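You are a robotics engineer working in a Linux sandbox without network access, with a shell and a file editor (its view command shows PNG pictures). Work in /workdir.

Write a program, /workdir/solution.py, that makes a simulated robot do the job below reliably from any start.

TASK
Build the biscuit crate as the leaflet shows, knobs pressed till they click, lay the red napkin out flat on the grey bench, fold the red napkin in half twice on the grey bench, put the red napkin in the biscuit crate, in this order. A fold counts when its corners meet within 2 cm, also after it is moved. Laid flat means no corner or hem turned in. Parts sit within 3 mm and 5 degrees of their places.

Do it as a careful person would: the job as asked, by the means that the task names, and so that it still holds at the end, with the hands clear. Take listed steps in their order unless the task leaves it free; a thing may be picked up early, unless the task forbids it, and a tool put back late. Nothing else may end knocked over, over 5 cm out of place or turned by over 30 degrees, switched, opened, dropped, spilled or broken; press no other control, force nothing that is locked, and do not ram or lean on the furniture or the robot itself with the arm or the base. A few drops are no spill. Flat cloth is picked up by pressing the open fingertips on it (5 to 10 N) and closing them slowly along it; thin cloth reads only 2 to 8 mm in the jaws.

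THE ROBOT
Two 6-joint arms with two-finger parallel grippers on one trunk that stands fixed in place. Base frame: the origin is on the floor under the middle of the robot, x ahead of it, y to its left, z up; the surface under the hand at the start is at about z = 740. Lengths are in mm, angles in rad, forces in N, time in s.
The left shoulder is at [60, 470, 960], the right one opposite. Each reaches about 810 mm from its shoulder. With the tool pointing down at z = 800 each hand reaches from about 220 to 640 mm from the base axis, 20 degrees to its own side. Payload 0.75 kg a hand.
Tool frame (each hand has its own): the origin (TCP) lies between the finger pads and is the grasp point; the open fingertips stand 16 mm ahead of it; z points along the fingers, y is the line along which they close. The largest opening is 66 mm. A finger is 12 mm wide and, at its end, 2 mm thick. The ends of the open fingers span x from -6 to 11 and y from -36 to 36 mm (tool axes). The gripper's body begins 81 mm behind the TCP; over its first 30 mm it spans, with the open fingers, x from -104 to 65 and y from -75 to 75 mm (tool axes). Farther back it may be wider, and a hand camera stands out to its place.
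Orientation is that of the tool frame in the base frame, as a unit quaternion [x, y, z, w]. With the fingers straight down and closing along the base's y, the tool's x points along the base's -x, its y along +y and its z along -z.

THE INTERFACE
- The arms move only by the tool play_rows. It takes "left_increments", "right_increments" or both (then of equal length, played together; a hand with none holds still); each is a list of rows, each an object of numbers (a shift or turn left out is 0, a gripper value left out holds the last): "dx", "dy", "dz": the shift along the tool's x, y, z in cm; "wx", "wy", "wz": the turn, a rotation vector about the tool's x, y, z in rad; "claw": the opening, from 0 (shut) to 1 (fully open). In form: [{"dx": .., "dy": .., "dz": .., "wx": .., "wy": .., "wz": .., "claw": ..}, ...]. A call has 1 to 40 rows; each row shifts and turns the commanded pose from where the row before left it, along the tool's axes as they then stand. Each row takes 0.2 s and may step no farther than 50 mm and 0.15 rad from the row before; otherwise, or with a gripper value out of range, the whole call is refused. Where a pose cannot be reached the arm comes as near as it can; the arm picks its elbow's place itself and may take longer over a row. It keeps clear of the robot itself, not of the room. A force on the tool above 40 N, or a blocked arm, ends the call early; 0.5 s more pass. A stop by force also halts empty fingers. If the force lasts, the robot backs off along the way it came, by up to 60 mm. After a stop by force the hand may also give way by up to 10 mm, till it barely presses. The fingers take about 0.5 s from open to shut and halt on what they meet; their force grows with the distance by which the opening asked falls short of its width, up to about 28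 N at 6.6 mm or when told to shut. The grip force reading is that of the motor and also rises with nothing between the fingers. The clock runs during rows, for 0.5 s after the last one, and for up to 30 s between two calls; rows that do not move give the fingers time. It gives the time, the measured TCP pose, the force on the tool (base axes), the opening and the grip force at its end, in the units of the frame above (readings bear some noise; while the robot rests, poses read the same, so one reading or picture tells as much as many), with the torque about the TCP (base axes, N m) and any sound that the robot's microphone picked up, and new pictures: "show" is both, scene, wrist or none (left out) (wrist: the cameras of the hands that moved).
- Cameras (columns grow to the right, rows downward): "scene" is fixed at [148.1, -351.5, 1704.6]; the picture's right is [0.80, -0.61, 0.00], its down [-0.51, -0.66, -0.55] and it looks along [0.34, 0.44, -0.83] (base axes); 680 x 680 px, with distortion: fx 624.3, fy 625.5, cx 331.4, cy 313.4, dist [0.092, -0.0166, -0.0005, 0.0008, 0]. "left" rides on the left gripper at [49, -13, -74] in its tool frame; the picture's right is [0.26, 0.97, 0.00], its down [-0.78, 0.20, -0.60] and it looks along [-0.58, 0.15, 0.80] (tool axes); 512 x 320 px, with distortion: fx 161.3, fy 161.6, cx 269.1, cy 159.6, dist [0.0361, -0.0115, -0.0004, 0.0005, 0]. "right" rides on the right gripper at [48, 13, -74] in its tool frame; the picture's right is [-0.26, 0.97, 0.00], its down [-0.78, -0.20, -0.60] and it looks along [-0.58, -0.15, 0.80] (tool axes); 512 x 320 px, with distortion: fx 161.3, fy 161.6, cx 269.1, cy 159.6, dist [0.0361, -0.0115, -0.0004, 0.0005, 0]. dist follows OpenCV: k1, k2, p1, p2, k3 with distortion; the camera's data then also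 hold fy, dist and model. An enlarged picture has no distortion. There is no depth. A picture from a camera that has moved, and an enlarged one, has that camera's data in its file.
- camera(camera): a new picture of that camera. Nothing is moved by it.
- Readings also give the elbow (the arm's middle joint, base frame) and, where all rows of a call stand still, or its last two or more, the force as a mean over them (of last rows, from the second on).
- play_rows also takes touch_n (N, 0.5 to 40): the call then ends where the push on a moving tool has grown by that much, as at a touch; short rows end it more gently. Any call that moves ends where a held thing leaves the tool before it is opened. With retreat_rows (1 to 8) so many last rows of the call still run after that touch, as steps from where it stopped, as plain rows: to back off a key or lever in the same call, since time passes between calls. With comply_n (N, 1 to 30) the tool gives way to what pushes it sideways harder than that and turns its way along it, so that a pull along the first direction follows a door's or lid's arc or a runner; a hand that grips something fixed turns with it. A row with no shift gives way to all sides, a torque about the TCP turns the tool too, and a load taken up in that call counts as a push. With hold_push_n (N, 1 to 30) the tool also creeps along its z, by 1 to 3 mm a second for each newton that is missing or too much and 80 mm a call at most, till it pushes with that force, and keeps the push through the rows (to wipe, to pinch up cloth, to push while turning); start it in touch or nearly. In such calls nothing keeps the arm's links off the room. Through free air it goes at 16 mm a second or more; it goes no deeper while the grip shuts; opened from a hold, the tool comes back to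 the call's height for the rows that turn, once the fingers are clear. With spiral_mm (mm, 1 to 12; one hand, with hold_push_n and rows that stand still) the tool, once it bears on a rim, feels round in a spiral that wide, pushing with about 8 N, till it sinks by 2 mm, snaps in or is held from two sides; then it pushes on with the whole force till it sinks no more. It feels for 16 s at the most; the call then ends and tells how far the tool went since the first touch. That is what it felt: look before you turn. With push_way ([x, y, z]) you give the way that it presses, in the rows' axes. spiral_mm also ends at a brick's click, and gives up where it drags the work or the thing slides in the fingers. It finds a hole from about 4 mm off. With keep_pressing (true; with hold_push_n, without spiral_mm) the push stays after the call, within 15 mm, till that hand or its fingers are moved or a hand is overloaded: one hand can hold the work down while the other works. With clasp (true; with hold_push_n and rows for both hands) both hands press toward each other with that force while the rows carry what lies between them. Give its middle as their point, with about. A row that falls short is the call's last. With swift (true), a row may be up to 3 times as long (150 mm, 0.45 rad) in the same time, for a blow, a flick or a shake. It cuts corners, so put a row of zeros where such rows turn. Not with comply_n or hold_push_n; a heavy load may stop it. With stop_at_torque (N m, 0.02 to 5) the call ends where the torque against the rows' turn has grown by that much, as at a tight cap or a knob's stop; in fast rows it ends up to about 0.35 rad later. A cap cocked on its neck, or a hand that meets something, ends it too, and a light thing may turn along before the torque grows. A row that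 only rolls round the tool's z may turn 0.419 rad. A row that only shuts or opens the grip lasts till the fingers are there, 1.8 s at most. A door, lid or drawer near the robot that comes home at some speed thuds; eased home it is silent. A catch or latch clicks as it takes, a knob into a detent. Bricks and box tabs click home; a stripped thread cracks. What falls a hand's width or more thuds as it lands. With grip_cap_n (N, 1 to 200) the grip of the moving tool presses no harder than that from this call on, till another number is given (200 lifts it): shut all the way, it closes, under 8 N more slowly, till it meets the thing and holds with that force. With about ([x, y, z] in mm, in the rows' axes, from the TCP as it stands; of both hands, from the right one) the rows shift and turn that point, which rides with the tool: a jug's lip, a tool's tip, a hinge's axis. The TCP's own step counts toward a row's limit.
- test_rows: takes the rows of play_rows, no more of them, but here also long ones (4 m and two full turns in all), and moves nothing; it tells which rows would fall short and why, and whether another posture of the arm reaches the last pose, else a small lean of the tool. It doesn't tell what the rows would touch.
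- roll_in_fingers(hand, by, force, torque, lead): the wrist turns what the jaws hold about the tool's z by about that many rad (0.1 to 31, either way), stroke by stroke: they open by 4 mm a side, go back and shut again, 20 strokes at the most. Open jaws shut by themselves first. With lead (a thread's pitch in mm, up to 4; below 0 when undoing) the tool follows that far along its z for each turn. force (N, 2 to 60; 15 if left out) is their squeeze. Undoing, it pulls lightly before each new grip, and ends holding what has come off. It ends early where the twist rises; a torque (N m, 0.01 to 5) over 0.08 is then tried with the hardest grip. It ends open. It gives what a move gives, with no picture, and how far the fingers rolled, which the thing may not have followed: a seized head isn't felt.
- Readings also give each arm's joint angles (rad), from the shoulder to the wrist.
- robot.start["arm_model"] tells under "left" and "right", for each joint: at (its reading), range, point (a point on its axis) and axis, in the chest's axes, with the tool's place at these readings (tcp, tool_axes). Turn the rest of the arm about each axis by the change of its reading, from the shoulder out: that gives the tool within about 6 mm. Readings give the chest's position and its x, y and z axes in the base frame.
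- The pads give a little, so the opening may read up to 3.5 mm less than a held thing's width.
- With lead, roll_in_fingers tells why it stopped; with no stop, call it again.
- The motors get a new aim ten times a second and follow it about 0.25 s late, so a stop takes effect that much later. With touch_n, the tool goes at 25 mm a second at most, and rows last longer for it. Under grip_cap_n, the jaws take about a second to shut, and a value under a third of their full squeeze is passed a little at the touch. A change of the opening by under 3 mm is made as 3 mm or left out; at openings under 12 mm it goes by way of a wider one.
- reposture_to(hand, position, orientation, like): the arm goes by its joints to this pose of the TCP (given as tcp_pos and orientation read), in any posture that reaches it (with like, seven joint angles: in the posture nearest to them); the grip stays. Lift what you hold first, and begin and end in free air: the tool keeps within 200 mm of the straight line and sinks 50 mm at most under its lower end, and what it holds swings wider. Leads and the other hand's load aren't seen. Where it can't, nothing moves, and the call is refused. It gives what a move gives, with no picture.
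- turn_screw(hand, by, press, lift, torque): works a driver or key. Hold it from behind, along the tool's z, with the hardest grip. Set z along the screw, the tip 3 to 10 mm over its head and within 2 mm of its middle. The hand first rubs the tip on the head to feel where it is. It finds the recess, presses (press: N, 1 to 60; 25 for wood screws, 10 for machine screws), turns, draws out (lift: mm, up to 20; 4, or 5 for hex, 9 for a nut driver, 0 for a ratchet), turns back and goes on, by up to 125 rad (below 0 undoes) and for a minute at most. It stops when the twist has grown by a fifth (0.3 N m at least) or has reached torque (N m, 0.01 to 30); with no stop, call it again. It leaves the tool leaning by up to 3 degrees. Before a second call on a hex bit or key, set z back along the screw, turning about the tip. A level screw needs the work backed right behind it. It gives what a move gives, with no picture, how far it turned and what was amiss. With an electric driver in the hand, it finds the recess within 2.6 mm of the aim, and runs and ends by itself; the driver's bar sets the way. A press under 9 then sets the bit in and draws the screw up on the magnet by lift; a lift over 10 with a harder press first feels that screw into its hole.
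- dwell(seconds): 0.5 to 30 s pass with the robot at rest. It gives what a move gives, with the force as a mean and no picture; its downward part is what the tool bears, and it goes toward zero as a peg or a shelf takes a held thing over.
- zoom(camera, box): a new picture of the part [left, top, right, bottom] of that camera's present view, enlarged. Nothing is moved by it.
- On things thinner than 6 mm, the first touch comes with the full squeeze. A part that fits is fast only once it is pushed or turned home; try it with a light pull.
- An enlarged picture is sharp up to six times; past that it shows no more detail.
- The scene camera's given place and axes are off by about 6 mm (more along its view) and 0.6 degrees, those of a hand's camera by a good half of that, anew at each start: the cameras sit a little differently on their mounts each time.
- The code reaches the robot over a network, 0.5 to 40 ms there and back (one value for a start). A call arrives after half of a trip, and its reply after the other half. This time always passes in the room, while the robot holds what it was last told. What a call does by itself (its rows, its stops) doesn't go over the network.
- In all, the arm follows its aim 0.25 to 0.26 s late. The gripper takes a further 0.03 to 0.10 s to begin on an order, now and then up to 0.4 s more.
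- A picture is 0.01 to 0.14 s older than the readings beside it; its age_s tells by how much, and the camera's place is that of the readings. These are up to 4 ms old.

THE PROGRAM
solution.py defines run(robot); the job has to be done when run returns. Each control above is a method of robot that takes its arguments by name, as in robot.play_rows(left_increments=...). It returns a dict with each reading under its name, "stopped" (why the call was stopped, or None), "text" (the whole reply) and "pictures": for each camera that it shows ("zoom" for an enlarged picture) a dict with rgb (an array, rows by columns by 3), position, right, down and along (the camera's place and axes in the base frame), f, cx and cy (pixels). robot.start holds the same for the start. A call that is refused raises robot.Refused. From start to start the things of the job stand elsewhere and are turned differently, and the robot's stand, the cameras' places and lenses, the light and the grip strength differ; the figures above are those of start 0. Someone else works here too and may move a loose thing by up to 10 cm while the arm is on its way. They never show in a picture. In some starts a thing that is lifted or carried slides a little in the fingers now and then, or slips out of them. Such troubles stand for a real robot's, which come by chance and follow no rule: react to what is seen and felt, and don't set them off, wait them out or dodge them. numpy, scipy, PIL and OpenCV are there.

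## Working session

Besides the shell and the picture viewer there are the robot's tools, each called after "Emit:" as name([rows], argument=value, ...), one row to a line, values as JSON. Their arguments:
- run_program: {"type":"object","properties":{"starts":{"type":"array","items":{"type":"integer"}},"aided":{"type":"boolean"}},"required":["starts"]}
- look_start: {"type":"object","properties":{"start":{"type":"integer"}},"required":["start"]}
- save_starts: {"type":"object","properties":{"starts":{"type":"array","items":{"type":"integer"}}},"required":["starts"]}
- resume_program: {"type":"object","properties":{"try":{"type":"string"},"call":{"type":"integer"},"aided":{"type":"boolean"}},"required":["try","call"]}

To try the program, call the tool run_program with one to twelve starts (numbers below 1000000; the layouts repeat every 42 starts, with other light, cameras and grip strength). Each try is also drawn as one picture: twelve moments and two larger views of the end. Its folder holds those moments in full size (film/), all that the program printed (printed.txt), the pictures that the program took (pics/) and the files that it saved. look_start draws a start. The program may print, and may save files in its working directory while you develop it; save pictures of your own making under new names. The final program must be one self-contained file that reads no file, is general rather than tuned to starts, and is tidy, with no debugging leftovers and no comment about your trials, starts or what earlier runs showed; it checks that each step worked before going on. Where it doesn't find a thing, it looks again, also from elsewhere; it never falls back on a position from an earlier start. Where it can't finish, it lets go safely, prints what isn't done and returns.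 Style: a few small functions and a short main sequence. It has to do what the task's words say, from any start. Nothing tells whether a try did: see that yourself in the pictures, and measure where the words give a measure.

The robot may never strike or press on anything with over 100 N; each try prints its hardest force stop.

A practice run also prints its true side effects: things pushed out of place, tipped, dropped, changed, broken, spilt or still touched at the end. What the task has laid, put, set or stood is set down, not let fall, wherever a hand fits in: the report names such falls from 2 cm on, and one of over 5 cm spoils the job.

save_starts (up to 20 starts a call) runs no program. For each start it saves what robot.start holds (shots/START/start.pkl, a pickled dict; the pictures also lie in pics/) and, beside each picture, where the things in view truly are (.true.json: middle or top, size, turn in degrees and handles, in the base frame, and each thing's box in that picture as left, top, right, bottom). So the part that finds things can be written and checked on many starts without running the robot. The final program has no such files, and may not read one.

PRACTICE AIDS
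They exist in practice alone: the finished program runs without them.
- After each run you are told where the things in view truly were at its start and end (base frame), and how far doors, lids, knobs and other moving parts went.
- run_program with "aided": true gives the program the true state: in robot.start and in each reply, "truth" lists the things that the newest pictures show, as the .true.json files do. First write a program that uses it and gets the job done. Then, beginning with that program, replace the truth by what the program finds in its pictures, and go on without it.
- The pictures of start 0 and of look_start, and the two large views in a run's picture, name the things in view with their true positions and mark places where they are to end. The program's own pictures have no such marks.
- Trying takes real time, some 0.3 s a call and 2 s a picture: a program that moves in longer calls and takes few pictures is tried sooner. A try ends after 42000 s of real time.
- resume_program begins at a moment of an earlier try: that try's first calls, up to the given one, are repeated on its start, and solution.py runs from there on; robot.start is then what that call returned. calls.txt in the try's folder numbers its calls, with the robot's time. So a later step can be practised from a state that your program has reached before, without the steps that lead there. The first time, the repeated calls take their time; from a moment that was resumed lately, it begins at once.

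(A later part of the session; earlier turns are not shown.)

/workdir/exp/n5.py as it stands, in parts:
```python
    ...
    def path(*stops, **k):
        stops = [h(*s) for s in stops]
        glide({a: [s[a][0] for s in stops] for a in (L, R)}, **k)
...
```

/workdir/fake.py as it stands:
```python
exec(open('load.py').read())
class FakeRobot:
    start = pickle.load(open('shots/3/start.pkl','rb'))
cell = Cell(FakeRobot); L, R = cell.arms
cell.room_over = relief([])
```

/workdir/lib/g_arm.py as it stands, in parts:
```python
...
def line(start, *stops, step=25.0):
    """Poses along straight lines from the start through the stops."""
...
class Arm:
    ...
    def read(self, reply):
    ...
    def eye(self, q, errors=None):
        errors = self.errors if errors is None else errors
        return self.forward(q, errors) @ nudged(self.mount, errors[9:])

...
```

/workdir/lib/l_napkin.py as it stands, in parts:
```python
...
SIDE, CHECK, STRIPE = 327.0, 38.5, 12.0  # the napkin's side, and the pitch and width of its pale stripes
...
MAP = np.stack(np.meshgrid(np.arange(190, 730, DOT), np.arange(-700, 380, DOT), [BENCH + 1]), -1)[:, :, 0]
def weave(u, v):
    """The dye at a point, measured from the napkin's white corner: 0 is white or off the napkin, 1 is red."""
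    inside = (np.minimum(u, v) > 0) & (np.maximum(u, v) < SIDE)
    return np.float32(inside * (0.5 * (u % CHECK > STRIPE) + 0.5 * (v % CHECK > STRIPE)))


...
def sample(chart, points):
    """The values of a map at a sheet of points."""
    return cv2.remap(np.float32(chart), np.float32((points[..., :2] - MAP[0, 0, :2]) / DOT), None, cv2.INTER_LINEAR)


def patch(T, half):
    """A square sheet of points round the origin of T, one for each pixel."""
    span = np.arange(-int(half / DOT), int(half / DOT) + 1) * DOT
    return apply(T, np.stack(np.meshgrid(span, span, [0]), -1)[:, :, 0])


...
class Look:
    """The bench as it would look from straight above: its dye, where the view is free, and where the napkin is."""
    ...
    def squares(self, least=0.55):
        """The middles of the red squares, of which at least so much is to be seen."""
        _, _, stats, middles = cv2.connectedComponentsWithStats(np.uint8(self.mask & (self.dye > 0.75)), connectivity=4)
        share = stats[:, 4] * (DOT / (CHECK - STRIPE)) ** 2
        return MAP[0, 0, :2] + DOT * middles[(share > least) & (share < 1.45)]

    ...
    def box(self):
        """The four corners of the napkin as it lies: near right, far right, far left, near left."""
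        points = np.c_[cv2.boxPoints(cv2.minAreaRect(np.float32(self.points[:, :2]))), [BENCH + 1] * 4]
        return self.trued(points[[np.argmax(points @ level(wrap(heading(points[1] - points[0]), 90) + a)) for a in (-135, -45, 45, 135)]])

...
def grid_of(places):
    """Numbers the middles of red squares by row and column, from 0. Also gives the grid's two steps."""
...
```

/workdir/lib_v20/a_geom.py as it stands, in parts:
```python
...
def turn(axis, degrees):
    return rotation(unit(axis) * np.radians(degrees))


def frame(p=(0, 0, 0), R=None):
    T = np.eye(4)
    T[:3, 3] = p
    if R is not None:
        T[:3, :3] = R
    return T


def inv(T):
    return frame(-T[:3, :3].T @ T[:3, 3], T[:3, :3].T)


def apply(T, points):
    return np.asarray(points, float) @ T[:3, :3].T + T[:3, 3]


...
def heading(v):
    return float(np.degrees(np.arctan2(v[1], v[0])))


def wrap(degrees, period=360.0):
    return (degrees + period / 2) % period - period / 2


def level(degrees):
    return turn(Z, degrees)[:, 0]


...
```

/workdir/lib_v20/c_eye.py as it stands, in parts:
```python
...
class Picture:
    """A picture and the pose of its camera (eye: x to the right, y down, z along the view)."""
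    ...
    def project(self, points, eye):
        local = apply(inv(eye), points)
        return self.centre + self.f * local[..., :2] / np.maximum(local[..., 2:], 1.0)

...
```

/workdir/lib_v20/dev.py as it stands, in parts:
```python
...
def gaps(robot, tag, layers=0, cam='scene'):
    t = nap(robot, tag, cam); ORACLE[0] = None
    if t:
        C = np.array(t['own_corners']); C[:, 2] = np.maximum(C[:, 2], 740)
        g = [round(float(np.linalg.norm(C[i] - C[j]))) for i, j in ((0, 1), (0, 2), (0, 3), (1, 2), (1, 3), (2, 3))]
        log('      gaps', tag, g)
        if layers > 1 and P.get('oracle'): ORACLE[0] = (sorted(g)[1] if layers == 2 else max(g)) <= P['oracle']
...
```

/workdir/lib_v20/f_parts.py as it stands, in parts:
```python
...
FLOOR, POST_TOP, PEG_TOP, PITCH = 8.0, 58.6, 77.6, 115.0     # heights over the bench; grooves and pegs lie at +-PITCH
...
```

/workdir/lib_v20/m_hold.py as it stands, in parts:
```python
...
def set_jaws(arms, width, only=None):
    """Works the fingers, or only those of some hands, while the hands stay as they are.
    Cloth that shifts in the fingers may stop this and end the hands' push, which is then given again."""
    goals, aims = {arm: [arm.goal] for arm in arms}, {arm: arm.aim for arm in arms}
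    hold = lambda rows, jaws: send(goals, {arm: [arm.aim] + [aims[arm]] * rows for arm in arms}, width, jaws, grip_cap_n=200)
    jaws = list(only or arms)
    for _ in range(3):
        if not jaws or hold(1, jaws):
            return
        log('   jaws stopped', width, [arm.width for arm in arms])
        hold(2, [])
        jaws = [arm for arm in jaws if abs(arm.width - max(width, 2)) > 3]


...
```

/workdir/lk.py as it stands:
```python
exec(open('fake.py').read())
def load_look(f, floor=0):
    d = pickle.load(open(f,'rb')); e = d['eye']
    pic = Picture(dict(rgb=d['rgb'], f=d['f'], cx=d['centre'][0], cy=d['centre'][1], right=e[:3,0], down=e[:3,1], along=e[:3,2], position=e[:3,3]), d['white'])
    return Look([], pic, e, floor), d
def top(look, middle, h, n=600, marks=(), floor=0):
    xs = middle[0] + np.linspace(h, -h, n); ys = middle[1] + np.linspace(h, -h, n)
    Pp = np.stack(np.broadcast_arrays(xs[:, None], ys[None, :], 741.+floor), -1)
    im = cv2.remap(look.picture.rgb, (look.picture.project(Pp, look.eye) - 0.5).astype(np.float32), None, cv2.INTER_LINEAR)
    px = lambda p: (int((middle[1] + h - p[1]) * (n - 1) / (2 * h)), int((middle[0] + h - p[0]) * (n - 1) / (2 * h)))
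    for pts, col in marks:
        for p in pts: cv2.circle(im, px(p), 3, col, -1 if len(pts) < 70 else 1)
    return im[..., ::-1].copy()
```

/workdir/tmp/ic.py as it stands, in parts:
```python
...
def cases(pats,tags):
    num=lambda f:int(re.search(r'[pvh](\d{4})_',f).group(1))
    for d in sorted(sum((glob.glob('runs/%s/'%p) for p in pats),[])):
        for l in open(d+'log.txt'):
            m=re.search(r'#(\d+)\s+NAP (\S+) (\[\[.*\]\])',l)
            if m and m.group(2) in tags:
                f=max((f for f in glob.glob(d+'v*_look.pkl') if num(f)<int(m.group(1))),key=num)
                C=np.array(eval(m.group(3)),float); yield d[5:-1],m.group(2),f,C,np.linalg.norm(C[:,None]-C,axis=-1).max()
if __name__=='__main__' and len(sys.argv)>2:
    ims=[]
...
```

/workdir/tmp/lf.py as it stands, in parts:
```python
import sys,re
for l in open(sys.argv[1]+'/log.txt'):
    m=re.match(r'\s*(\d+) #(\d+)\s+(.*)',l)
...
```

View /workdir/tmp/m.jpg

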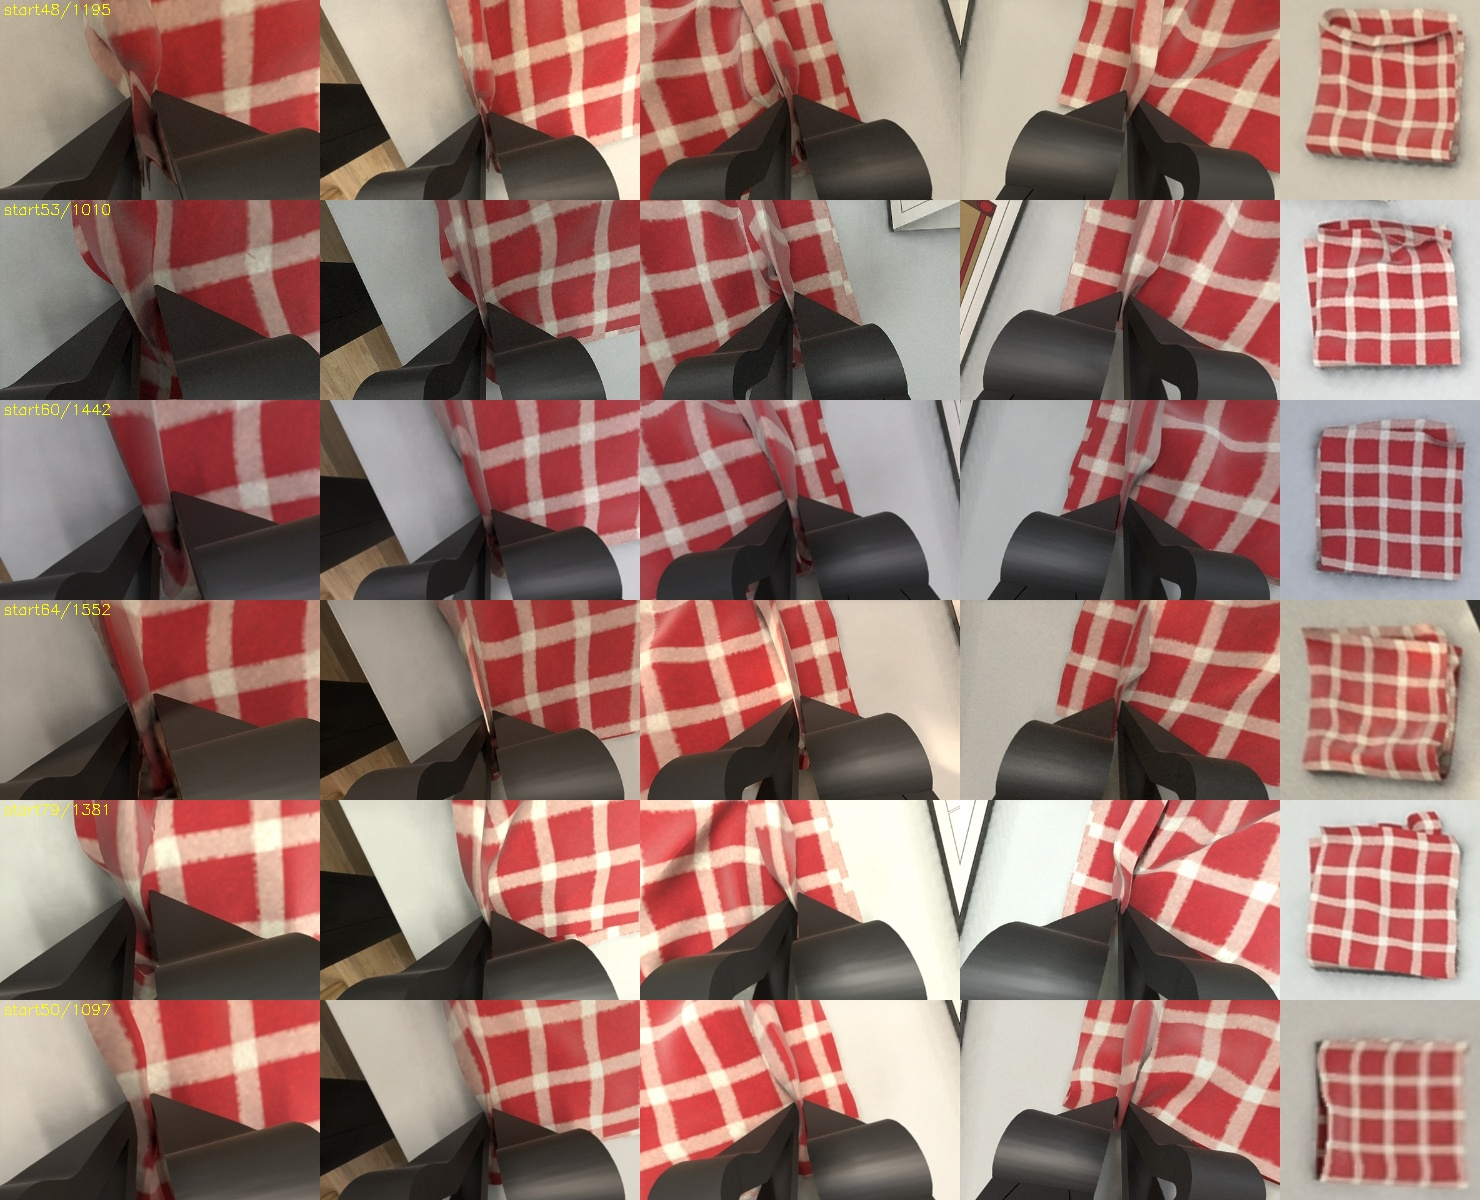

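```bash
cd /workdir && for d in runs/165_* runs/158_*; do awk '/NAP laid2/{f=1;s=""} f&&/straddle/{s=FILENAME; g=1} g&&/clamp|JAM|STOP|jaws stopped|SCOOPED/{l=$0; sub(/^ *[0-9]+ #[0-9]+ +/,"",l); s=s " | " l} /SCOOPED 48/{g=0} /gaps out/&&s!=""{print s " ==> " $5 $6 $7 $8 $9 $10; s="";f=0}' $d/log.txt; done | sed -E 's/STOP play_rows stopped in row ([0-9]+) \((.)[a-z]+ hand\): the held thing left the tool; the commanded pose is now the measured one/LEFT\1\2/g; s/STOP play_rows stopped in row ([0-9]+) \((.)[a-z]+ hand\): the force on the tool passed its limit at ([0-9]+) N[^|]*/F\3@\1\2 /g; s/jaws stopped/js/g; s/runs\///; s/\/log.txt//'
```

```text
165_start48 | LEFT15r | clamp [(4.3, 17.5), (3.1, 4.9)] | LEFT6l | SCOOPED 48 [4.3, 3.1] [2.3, 3.1] [32.2, 4.5] ==> [23,20,7,37,22,27]
165_start48 | LEFT15r | clamp [(2.7, 28.1), (3.5, 8.3)] | SCOOPED 48 [2.7, 3.5] [2.7, 3.5] [28.0, 8.1] ==> [5,14,14,18,11,24]
165_start50 | LEFT5r | clamp [(7.2, 13.0), (3.9, 12.4)] | JAM left 7.20 | SCOOPED 48 [3.9, 3.9] [4.2, 4.2] [7.5, 7.6] ==> [13,9,4,10,10,7]
165_start53 | LEFT5r | clamp [(3.0, 14.5), (2.2, 32.7)] | SCOOPED 48 [3.0, 2.2] [2.8, 2.2] [14.1, 32.7] ==> [21,17,10,35,26,12]
165_start53 | clamp [(8.5, 13.0), (9.0, 12.2)] | JAM left 8.50 | JAM right 8.50 | SCOOPED 48 [4.8, 3.8] [4.8, 3.8] [6.8, 7.1] ==> [27,8,11,28,23,6]
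165_start57 | F48@15r | LEFT2r | clamp [(4.0, 6.7), (4.8, 12.4)] | SCOOPED 48 [4.0, 4.8] [4.0, 5.5] [6.7, 8.6] ==> [17,16,18,2,13,12]
165_start57 | clamp [(3.7, 5.8), (8.8, 8.3)] | JAM right 8.80 | SCOOPED 48 [3.5, 6.2] [3.3, 5.1] [4.4, 7.3] ==> [18,16,18,8,7,4]
165_start60 | clamp [(10.3, 14.7), (8.2, 7.7)] | JAM left 10.30 | JAM right 8.20 | SCOOPED 48 [9.3, 4.8] [4.2, 4.4] [7.6, 6.6] ==> [22,18,3,20,19,17]
165_start60 | LEFT15r | F51@1l | clamp [(5.5, 14.7), (2.5, 26.1)] | SCOOPED 48 [5.5, 2.5] [4.2, 2.3] [6.1, 26.1] ==> [13,18,29,28,26,40]
165_start64 | F49@15l | clamp [(10.8, 31.3), (9.1, 17.4)] | JAM left 10.80 | JAM right 9.10 | SCOOPED 48 [11.5, 8.8] [13.6, 8.8] [8.6, 17.9] ==> [11,19,19,15,17,9]
165_start64 | LEFT5r | clamp [(3.8, 13.0), (2.8, 1.9)] | SCOOPED 48 [3.8, 2.8] [4.2, 2.8] [7.0, 1.6] ==> [15,27,13,24,9,31]
165_start66 | LEFT15r | clamp [(3.2, 14.2), (3.8, 7.9)] | SCOOPED 48 [3.2, 3.8] [3.1, 3.6] [13.9, 7.6] ==> [14,14,1,9,14,15]
165_start66 | clamp [(2.3, 1.9), (2.9, 14.6)] | SCOOPED 48 [2.3, 2.9] [2.3, 2.6] [1.5, 14.2] ==> [64,20,31,47,38,11]
165_start72 | clamp [(9.0, 24.2), (9.2, 30.7)] | JAM left 9.00 | JAM right 9.20 | SCOOPED 48 [9.8, 9.5] [3.5, 9.2] [5.1, 17.6] ==> [19,18,6,4,16,14]
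165_start72 | LEFT5r | clamp [(2.8, 13.5), (4.8, 13.1)] | SCOOPED 48 [2.8, 4.8] [2.8, 5.0] [14.2, 10.4] ==> [17,23,2,24,19,24]
165_start79 | LEFT15l | clamp [(2.7, 29.8), (10.9, 28.8)] | JAM right 10.90 | SCOOPED 48 [2.7, 10.9] [2.7, 13.3] [29.0, 8.1] ==> [157,157,151,13,12,7]
165_start79 | LEFT5r | clamp [(2.7, 2.2), (3.5, 8.1)] | LEFT6r | SCOOPED 48 [2.7, 3.5] [2.3, 2.3] [1.4, 32.9] ==> [40,32,42,18,15,13]
158_start45 | clamp [(7.5, 11.8), (2.0, 2.5)] | JAM left 7.50 | LEFT1l | js 2.00 [2.4, 2.0] | SCOOPED 30.00 [2.0, 2.0] [2.0, 2.0] [2.3, 1.9] | LEFT1l | js 2.30 [2.4, 2.4] | clamp [(2.4, 2.0), (2.4, 1.4)] ==> [5,340,335,336,331,6]
158_start47 | LEFT15l | LEFT1r | LEFT1l | js 2.30 [2.3, 4.3] | clamp [(2.3, 33.0), (4.3, 11.9)] | SCOOPED 48 [2.3, 4.3] [2.3, 4.3] [32.7, 6.3] ==> [6,22,16,25,17,9]
158_start56 | LEFT15l | LEFT1r | clamp [(4.2, 8.2), (2.7, 15.8)] | LEFT5r | SCOOPED 48 [4.2, 2.7] [4.2, 2.7] [8.2, 1.1] ==> [22,13,3,22,20,15]
158_start68 | clamp [(8.6, 9.2), (8.9, 9.9)] | JAM left 8.60 | F52@1l | js 2.30 [2.7, 6.8] | LEFT2l | SCOOPED 48 [2.4, 3.5] [2.2, 3.5] [24.7, 5.3] ==> [19,12,9,12,18,17]
158_start68 | clamp [(9.5, 11.1), (8.1, 10.5)] | JAM left 9.50 | JAM right 7.80 | LEFT4r | SCOOPED 48 [11.6, 7.8] [12.7, 2.4] [7.5, 24.6] ==> [32,19,21,16,12,5]
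158_start71 | clamp [(9.1, 11.1), (7.7, 21.8)] | JAM left 9.10 | js 14.10 [14.3, 7.5] | F69@2l | LEFT6r | SCOOPED 48 [2.5, 2.5] [2.5, 2.8] [15.6, 1.5] ==> [5,17,36,12,35,39]
158_start71 | F49@1r | js 2.30 [3.1, 5.2] | clamp [(3.6, 3.4), (5.5, 11.3)] | SCOOPED 48 [3.6, 5.5] [3.5, 5.2] [3.9, 7.5] ==> [12,12,14,6,12,6]
158_start74 | LEFT15r | LEFT1l | clamp [(3.2, 13.9), (4.7, 11.2)] | SCOOPED 48 [3.2, 4.7] [2.9, 4.7] [12.8, 7.2] ==> [9,15,26,6,17,13]
158_start78 | F50@1r | js 2.30 [4.3, 4.3] | clamp [(4.3, 10.9), (4.3, 12.8)] | SCOOPED 48 [4.3, 4.3] [4.1, 4.3] [9.6, 5.8] ==> [3,6,7,4,10,13]
158_start78 | clamp [(6.5, 24.6), (10.1, 17.0)] | JAM left 6.50 | F44@1r | js 2.30 [4.6, 9.4] | JAM right 9.60 | F59@1r | js 2.30 [4.6, 12.0] | F47@1r | js 2.30 [4.6, 6.5] | SCOOPED 48 [4.6, 6.5] [4.8, 3.4] [7.4, 12.0] ==> [19,9,8,27,26,2]
158_start83 | clamp [(9.7, 27.0), (5.1, 10.2)] | JAM left 9.70 | SCOOPED 48 [10.3, 5.1] [4.9, 4.9] [8.0, 7.1] ==> [11,11,12,17,14,4]
```

```bash
cd /workdir && ls runs/165_*/x*.pkl | wc -l; ls runs/165_*/x*crate*.pkl; cat > tmp/xc.py <<'E'
import sys,glob; sys.path.insert(0,'/workdir')
exec(open('lk.py').read())
def xcases(pat):
    for f in sorted(glob.glob('runs/'+pat)):
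        d=pickle.load(open(f,'rb')); e=d['eye']
        pic = Picture(dict(rgb=d['rgb'], f=d['f'], cx=d['centre'][0], cy=d['centre'][1], right=e[:3,0], down=e[:3,1], along=e[:3,2], position=e[:3,3]), d['white'])
        region = np.abs(apply(inv(d['base']), MAP)[..., :2]).max(2) < 108 if d['floor'] else np.linalg.norm(MAP-d['middle'],axis=2)<150
        look=Look([],pic,e,d['floor'],(),region)
        C=np.array(d['truth']['own_corners']); g=np.linalg.norm(C[:,None]-C,axis=2).max(); g2=np.linalg.norm((C[:,None]-C)[...,:2],axis=2).max()
        yield f,d,look,C,g,g2
if __name__=='__main__':
    ims=[]
    for f,d,look,C,g,g2 in xcases(sys.argv[1]):
        im=top(look,d['middle'],120,400,[(C,(0,0,255))],d['floor'])
        cv2.putText(im,'%s %.0f %.0f z%s'%(f[9:22],g,g2,(C[:,2]-741-d['floor']).astype(int).tolist()),(3,14),0,0.5,(255,0,0),1); ims.append(im)
    while len(ims)%4: ims.append(ims[0]*0)
    cv2.imwrite('tmp/m.jpg',np.vstack([np.hstack(ims[i:i+4]) for i in range(0,len(ims),4)]))
E
python3 tmp/xc.py '165_*/x*crate88.pkl'; grep -h "extra:" runs/165_*/log.txt
```

```text
18
runs/165_start48/x1683_crate62.pkl
runs/165_start50/x1279_crate62.pkl
runs/165_start57/x1087_crate62.pkl
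runs/165_start57/x1469_crate62.pkl
runs/165_start60/x1032_crate62.pkl
runs/165_start64/x1197_crate62.pkl
runs/165_start66/x1039_crate62.pkl
runs/165_start72/x1126_crate62.pkl
runs/165_start72/x1578_crate62.pkl
2524 #1567 extra: no reach 88
2696 #1678 extra: no reach 88
1725 #1171 extra: no reach 88
1885 #1274 extra: no reach 88
1332 #983 extra: no reach 88
1486 #1082 extra: no reach 88
1966 #1365 extra: no reach 88
2122 #1464 extra: no reach 88
1310 #916 extra: no reach 88
1483 #1027 extra: no reach 88
1605 #1091 extra: no reach 88
1765 #1192 extra: no reach 88
1266 #927 extra: no reach 88
1435 #1034 extra: no reach 88
1460 #1020 extra: no reach 88
1623 #1121 extra: no reach 88
2255 #1472 extra: no reach 88
2417 #1573 extra: no reach 88Traceback (most recent call last):
  File "/workdir/tmp/xc.py", line 17, in <module>
    cv2.imwrite('tmp/m.jpg',np.vstack([np.hstack(ims[i:i+4]) for i in range(0,len(ims),4)]))
                            ~~~~~~~~~^^^^^^^^^^^^^^^^^^^^^^^^^^^^^^^^^^^^^^^^^^^^^^^^^^^^^^
    return _nx.concatenate(arrs, 0, dtype=dtype, casting=casting)
           ~~~~~~~~~~~~~~~^^^^^^^^^^^^^^^^^^^^^^^^^^^^^^^^^^^^^^^
ValueError: need at least one array to concatenate
```

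```bash
cd /workdir && python3 tmp/xc.py '165_*/x*crate62.pkl'
```

```text
(no output)
```

View /workdir/tmp/m.jpg

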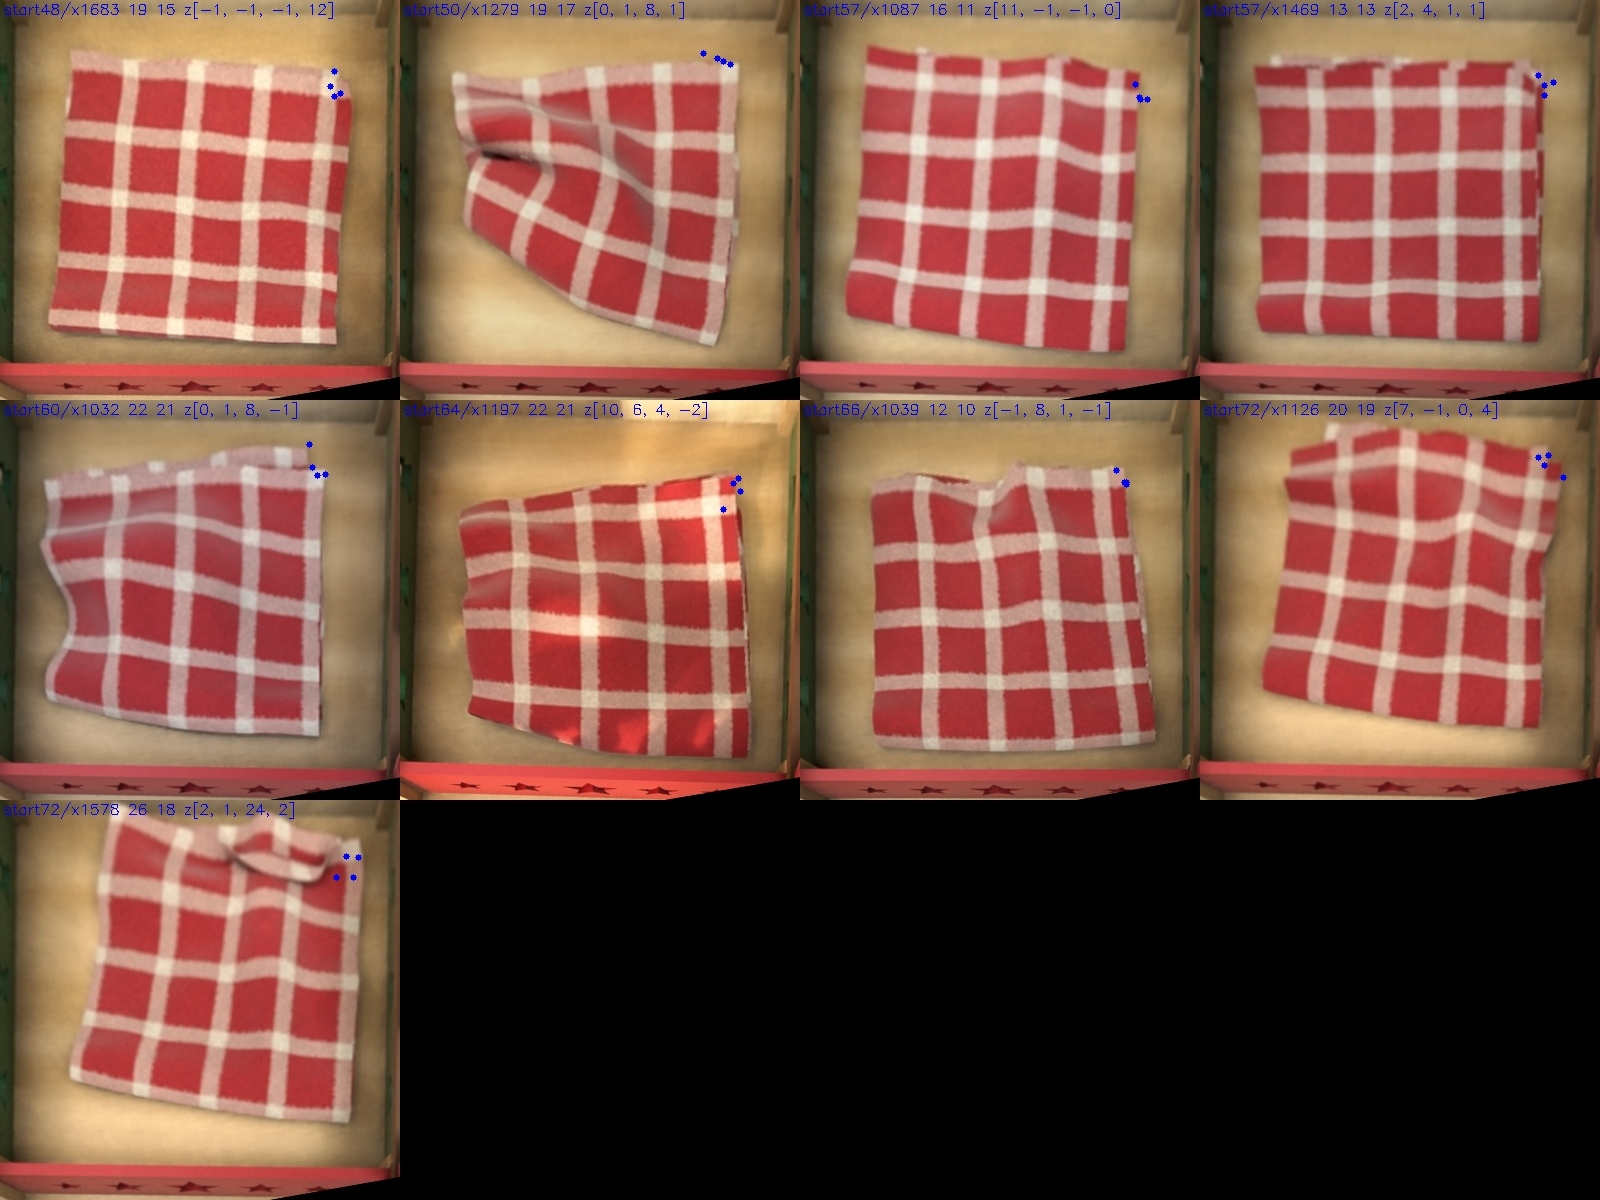

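```bash
cd /workdir && cat tmp/ic.py; cat > tmp/vf.py <<'E'
import sys,glob,re; sys.path.insert(0,'/workdir')
__name__='x'; exec(open('tmp/xc.py').read())
def feats(look):
    places=look.squares(0.42)
    if len(places)<8: return 'few'
    numbers,steps=grid_of(places); bends=places-numbers@steps
    off=np.linalg.norm(bends-np.median(bends,0),axis=1)
    corners=look.box(); ex=np.sort(np.linalg.norm(corners-np.roll(corners,1,axis=0),axis=1))-SIDE/2
    h=wrap(heading(steps[0]),90)
    out=[]
    for sgn in (-1,):
        c=places[np.argmax(places@level(h+45*sgn)[:2])]
        T=frame([*c,741],turn(Z,h-90)); local=patch(np.eye(4),62)
        dye=sample(look.dye,apply(T,local)); mask=sample(look.mask,apply(T,local))>0.5
        res=[]
        for ends in itertools.product((25.25,32.25),repeat=2):
            uv=[np.where(e<30,e-local[...,i],SIDE-e+local[...,i]) for i,e in enumerate(ends)]
            pat=cv2.GaussianBlur(weave(*uv),(0,0),1.0); beyond=local[...,:2]-ends
            w=(beyond.max(-1)<-1)&(beyond.min(-1)>-45)
            res.append((np.sqrt(((dye-pat)[w]**2).mean()),ends,beyond))
        d,ends,beyond=min(res,key=lambda r:r[0])
        near=mask&(local[...,:2].min(-1)>-10)
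        out.append('differs %.2f ends %s reach %s'%(d,np.round(ends),np.percentile(local[near][:,:2],99.5,axis=0).round()))
    return 'n %d bend %s box %s area %.3f %s'%(len(places),np.sort(off)[-4:].round(),ex.round(),look.area/SIDE**2,' '.join(out))
rows=[]
for f,d,look,C,g,g2 in xcases(sys.argv[1]): rows.append((g,'%s %2.0f %2.0f %s'%(f[9:22],g,g2,feats(look))))
for r in sorted(rows): print(r[1])
E
python3 tmp/vf.py '165_*/x*crate62.pkl'; echo; python3 tmp/vf.py '165_*/x*bench62.pkl'; python3 tmp/xc.py '165_*/x*bench62.pkl'
```

```text
exec(open('lk.py').read())
import re,sys,glob
def cases(pats,tags):
    num=lambda f:int(re.search(r'[pvh](\d{4})_',f).group(1))
    for d in sorted(sum((glob.glob('runs/%s/'%p) for p in pats),[])):
        for l in open(d+'log.txt'):
            m=re.search(r'#(\d+)\s+NAP (\S+) (\[\[.*\]\])',l)
            if m and m.group(2) in tags:
                f=max((f for f in glob.glob(d+'v*_look.pkl') if num(f)<int(m.group(1))),key=num)
                C=np.array(eval(m.group(3)),float); yield d[5:-1],m.group(2),f,C,np.linalg.norm(C[:,None]-C,axis=-1).max()
if __name__=='__main__' and len(sys.argv)>2:
    ims=[]
    for d,tag,f,C,g in cases(sys.argv[1].split(','),sys.argv[2].split(',')):
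        floor=FLOOR+3 if tag in('in','stroked') else 0
        look,dd=load_look(f,floor)
        im=top(look,look.points.mean(0),118,330,[(C[[i]],c) for i,c in zip(np.argsort(C[:,2]),[(0,0,0),(0,0,255),(0,200,0),(255,255,0)])],floor)
        cv2.putText(im,'%s %s %d'%(d,f[-13:-9],g),(3,14),0,0.5,(255,0,0),1); ims.append(im)
    while len(ims)%5: ims.append(ims[0]*0)
    cv2.imwrite('tmp/m.jpg',np.vstack([np.hstack(ims[i:i+5]) for i in range(0,len(ims),5)]))
start66/x1039 12 10 n 16 bend [3. 4. 4. 5.] box [-8. -7. -6.  6.] area 0.282 differs 0.15 ends [32. 25.] reach [33. 27.]
start57/x1469 13 13 n 22 bend [ 6.  7.  8. 11.] box [-0.  5.  6.  8.] area 0.316 differs 0.46 ends [25. 25.] reach [ 6. 41.]
start57/x1087 16 11 n 18 bend [5. 5. 6. 7.] box [ 2.  6.  7. 23.] area 0.293 differs 0.39 ends [25. 25.] reach [32.  8.]
start48/x1683 19 15 n 16 bend [2. 2. 3. 4.] box [-7.  8.  9. 10.] area 0.307 differs 0.15 ends [32. 25.] reach [34. 28.]
start50/x1279 19 17 n 15 bend [13. 14. 15. 18.] box [-15.   6.  21.  21.] area 0.226 differs 0.17 ends [25. 25.] reach [24. 27.]
start72/x1126 20 19 n 17 bend [ 3.  4.  6. 10.] box [-1.  1.  6.  7.] area 0.245 differs 0.34 ends [25. 25.] reach [33. 10.]
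start60/x1032 22 21 n 14 bend [ 5.  8.  9. 14.] box [-19.   0.   2.   4.] area 0.234 differs 0.14 ends [25. 25.] reach [22. 27.]
start64/x1197 22 21 n 17 bend [ 5.  6.  8. 10.] box [ 5.  6. 21. 39.] area 0.268 differs 0.15 ends [32. 25.] reach [34. 39.]
start72/x1578 26 18 n 15 bend [3. 3. 4. 6.] box [-6. -6.  4.  7.] area 0.238 differs 0.27 ends [25. 25.] reach [20. 28.]

start57/x1369  6  6 n 22 bend [6. 7. 8. 8.] box [ 6.  8. 10. 10.] area 0.272 differs 0.35 ends [25. 25.] reach [36.  9.]
start50/x1175 14 13 n 14 bend [3. 4. 4. 5.] box [ 4.  8. 12. 12.] area 0.268 differs 0.15 ends [25. 25.] reach [28. 27.]
start66/x0931 15 15 n 17 bend [7. 7. 7. 7.] box [ 2.  4.  4. 12.] area 0.261 differs 0.14 ends [32. 25.] reach [42. 27.]
start57/x0987 16 13 n 17 bend [4. 6. 7. 9.] box [ 2.  9. 12. 14.] area 0.273 differs 0.14 ends [32. 32.] reach [38. 40.]
start72/x1024 16 13 n 18 bend [ 3.  4.  5. 19.] box [ 3.  7.  8. 10.] area 0.268 differs 0.35 ends [25. 25.] reach [32. 10.]
start64/x1095 17 15 n 16 bend [2. 2. 3. 4.] box [ 6. 10. 13. 13.] area 0.277 differs 0.17 ends [32. 25.] reach [45. 42.]
start48/x1571 19 18 n 16 bend [3. 3. 4. 4.] box [ 7.  7.  9. 15.] area 0.269 differs 0.12 ends [32. 25.] reach [36. 27.]
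start72/x1476 21 19 n 16 bend [3. 3. 3. 6.] box [1. 6. 9. 9.] area 0.260 differs 0.19 ends [25. 25.] reach [26. 28.]
start60/x0920 24 24 n 16 bend [3. 3. 4. 5.] box [ 5.  6.  7. 11.] area 0.261 differs 0.18 ends [25. 25.] reach [27. 39.]
```

View /workdir/tmp/m.jpg

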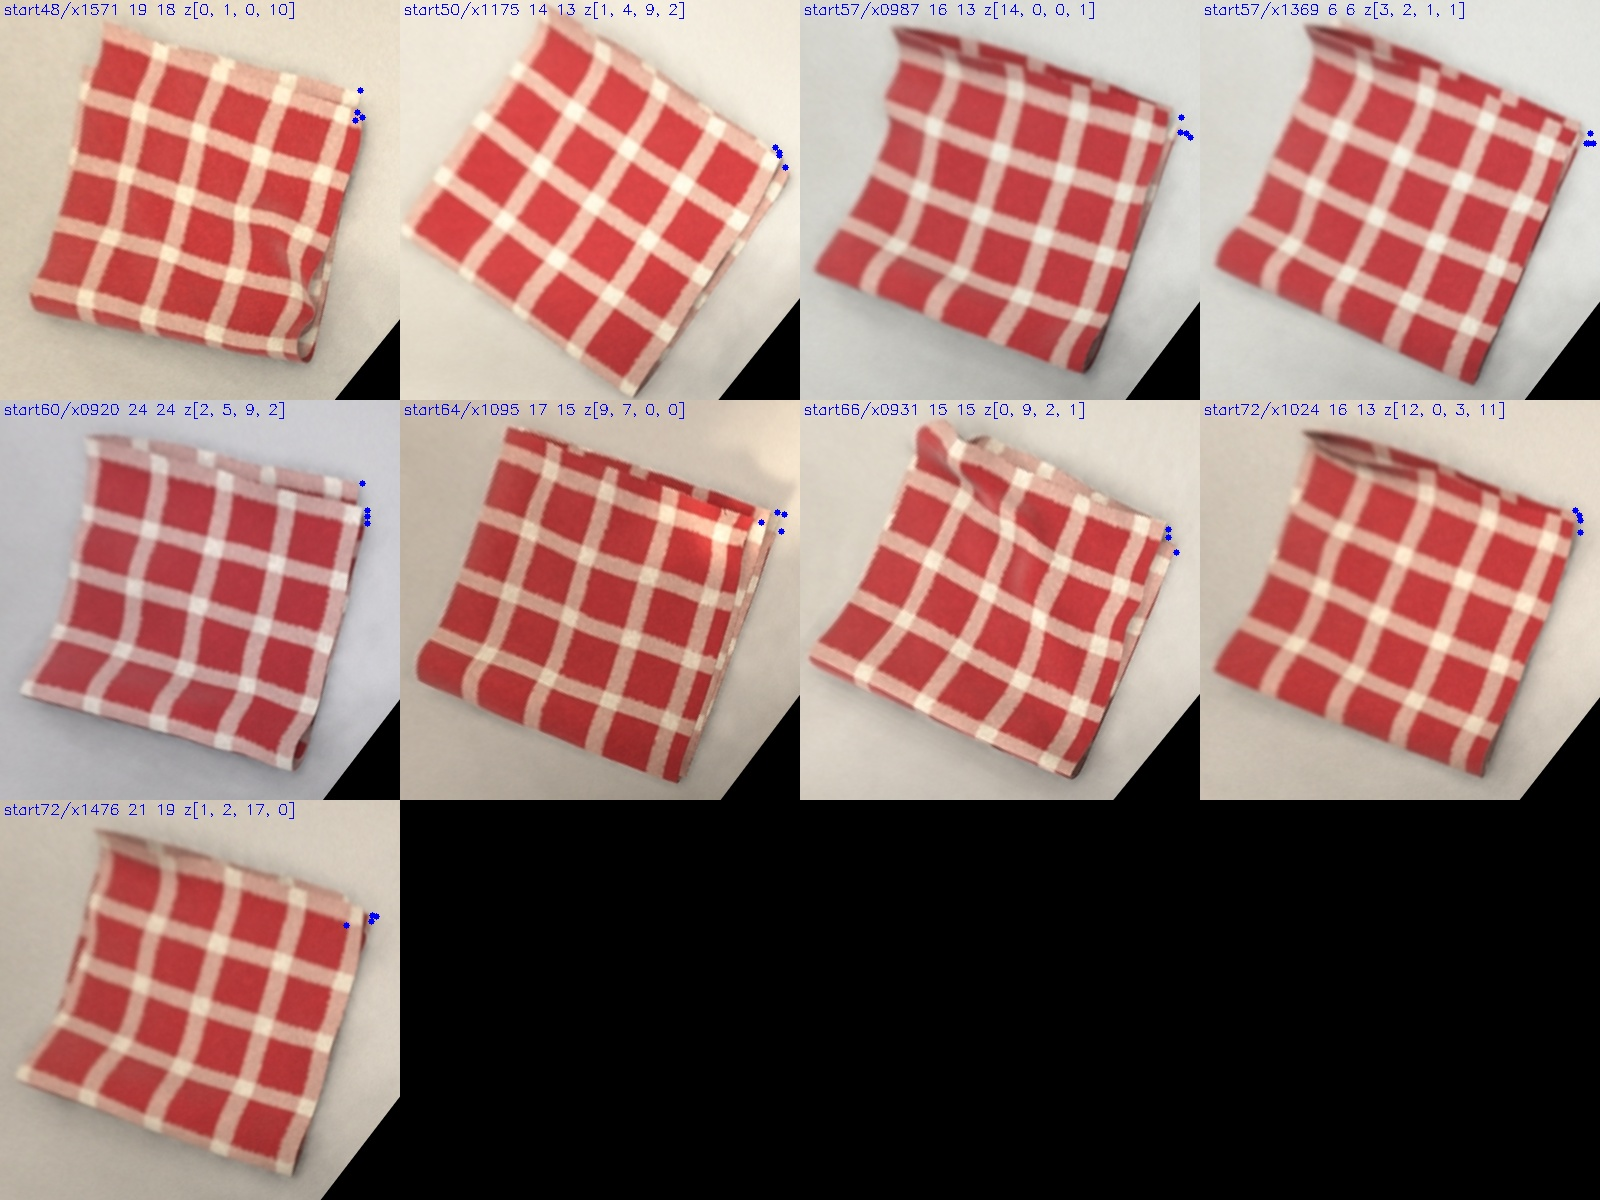

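```bash
cd /workdir && cat > tmp/vg.py <<'E'
import sys,glob,re; sys.path.insert(0,'/workdir')
__name__='x'; exec(open('tmp/xc.py').read()); exec(open('tmp/ic.py').read())
L=[(f,look,d['middle']) for f,d,look,C,g,g2 in xcases('165_*/x*crate62.pkl')]
for d,tag,f,C,g in cases(['158_*'],['stroked']):
    look,dd=load_look(f,FLOOR+3); L.append((f,look,dd['middle']))
ims=[]
for f,look,m in L:
    n=220;h=115; p=look.picture
    Pp=np.stack(np.broadcast_arrays((m[0]+np.linspace(h,-h,n))[:,None],(m[1]+np.linspace(h,-h,n))[None,:],753.),-1)
    at=(p.project(Pp,look.eye)-0.5).astype(np.float32); fl=lambda a:cv2.remap(np.float32(a),at,None,cv2.INTER_LINEAR)
    r,y=fl(p.redness),fl(p.warmth-p.redness)
    im=cv2.applyColorMap(np.uint8(np.clip((r-y+0.25)/0.5,0,1)*255),cv2.COLORMAP_JET)
    H=np.histogram2d(y[12:-22,12:-12].ravel(),r[12:-22,12:-12].ravel(),110,[[-0.2,0.8],[-0.1,0.9]])[0][::-1]
    H=cv2.resize(np.uint8(np.clip(np.log1p(H)*50,0,255)),(n,n),interpolation=cv2.INTER_NEAREST); H=np.dstack([H]*3)
    px=lambda r,y:(int((r+0.1)*n),int((0.8-y)*n)); cv2.line(H,px(0,0),px(.7,.7),(0,255,0),1)
    cv2.putText(H,f[5:22],(3,14),0,0.45,(0,255,255),1)
    ims.append(np.hstack([im,H]))
while len(ims)%3: ims.append(ims[0]*0)
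cv2.imwrite('tmp/m.jpg',np.vstack([np.hstack(ims[i:i+3]) for i in range(0,len(ims),3)]))
E
python3 tmp/vg.py
```

```text
(no output)
```

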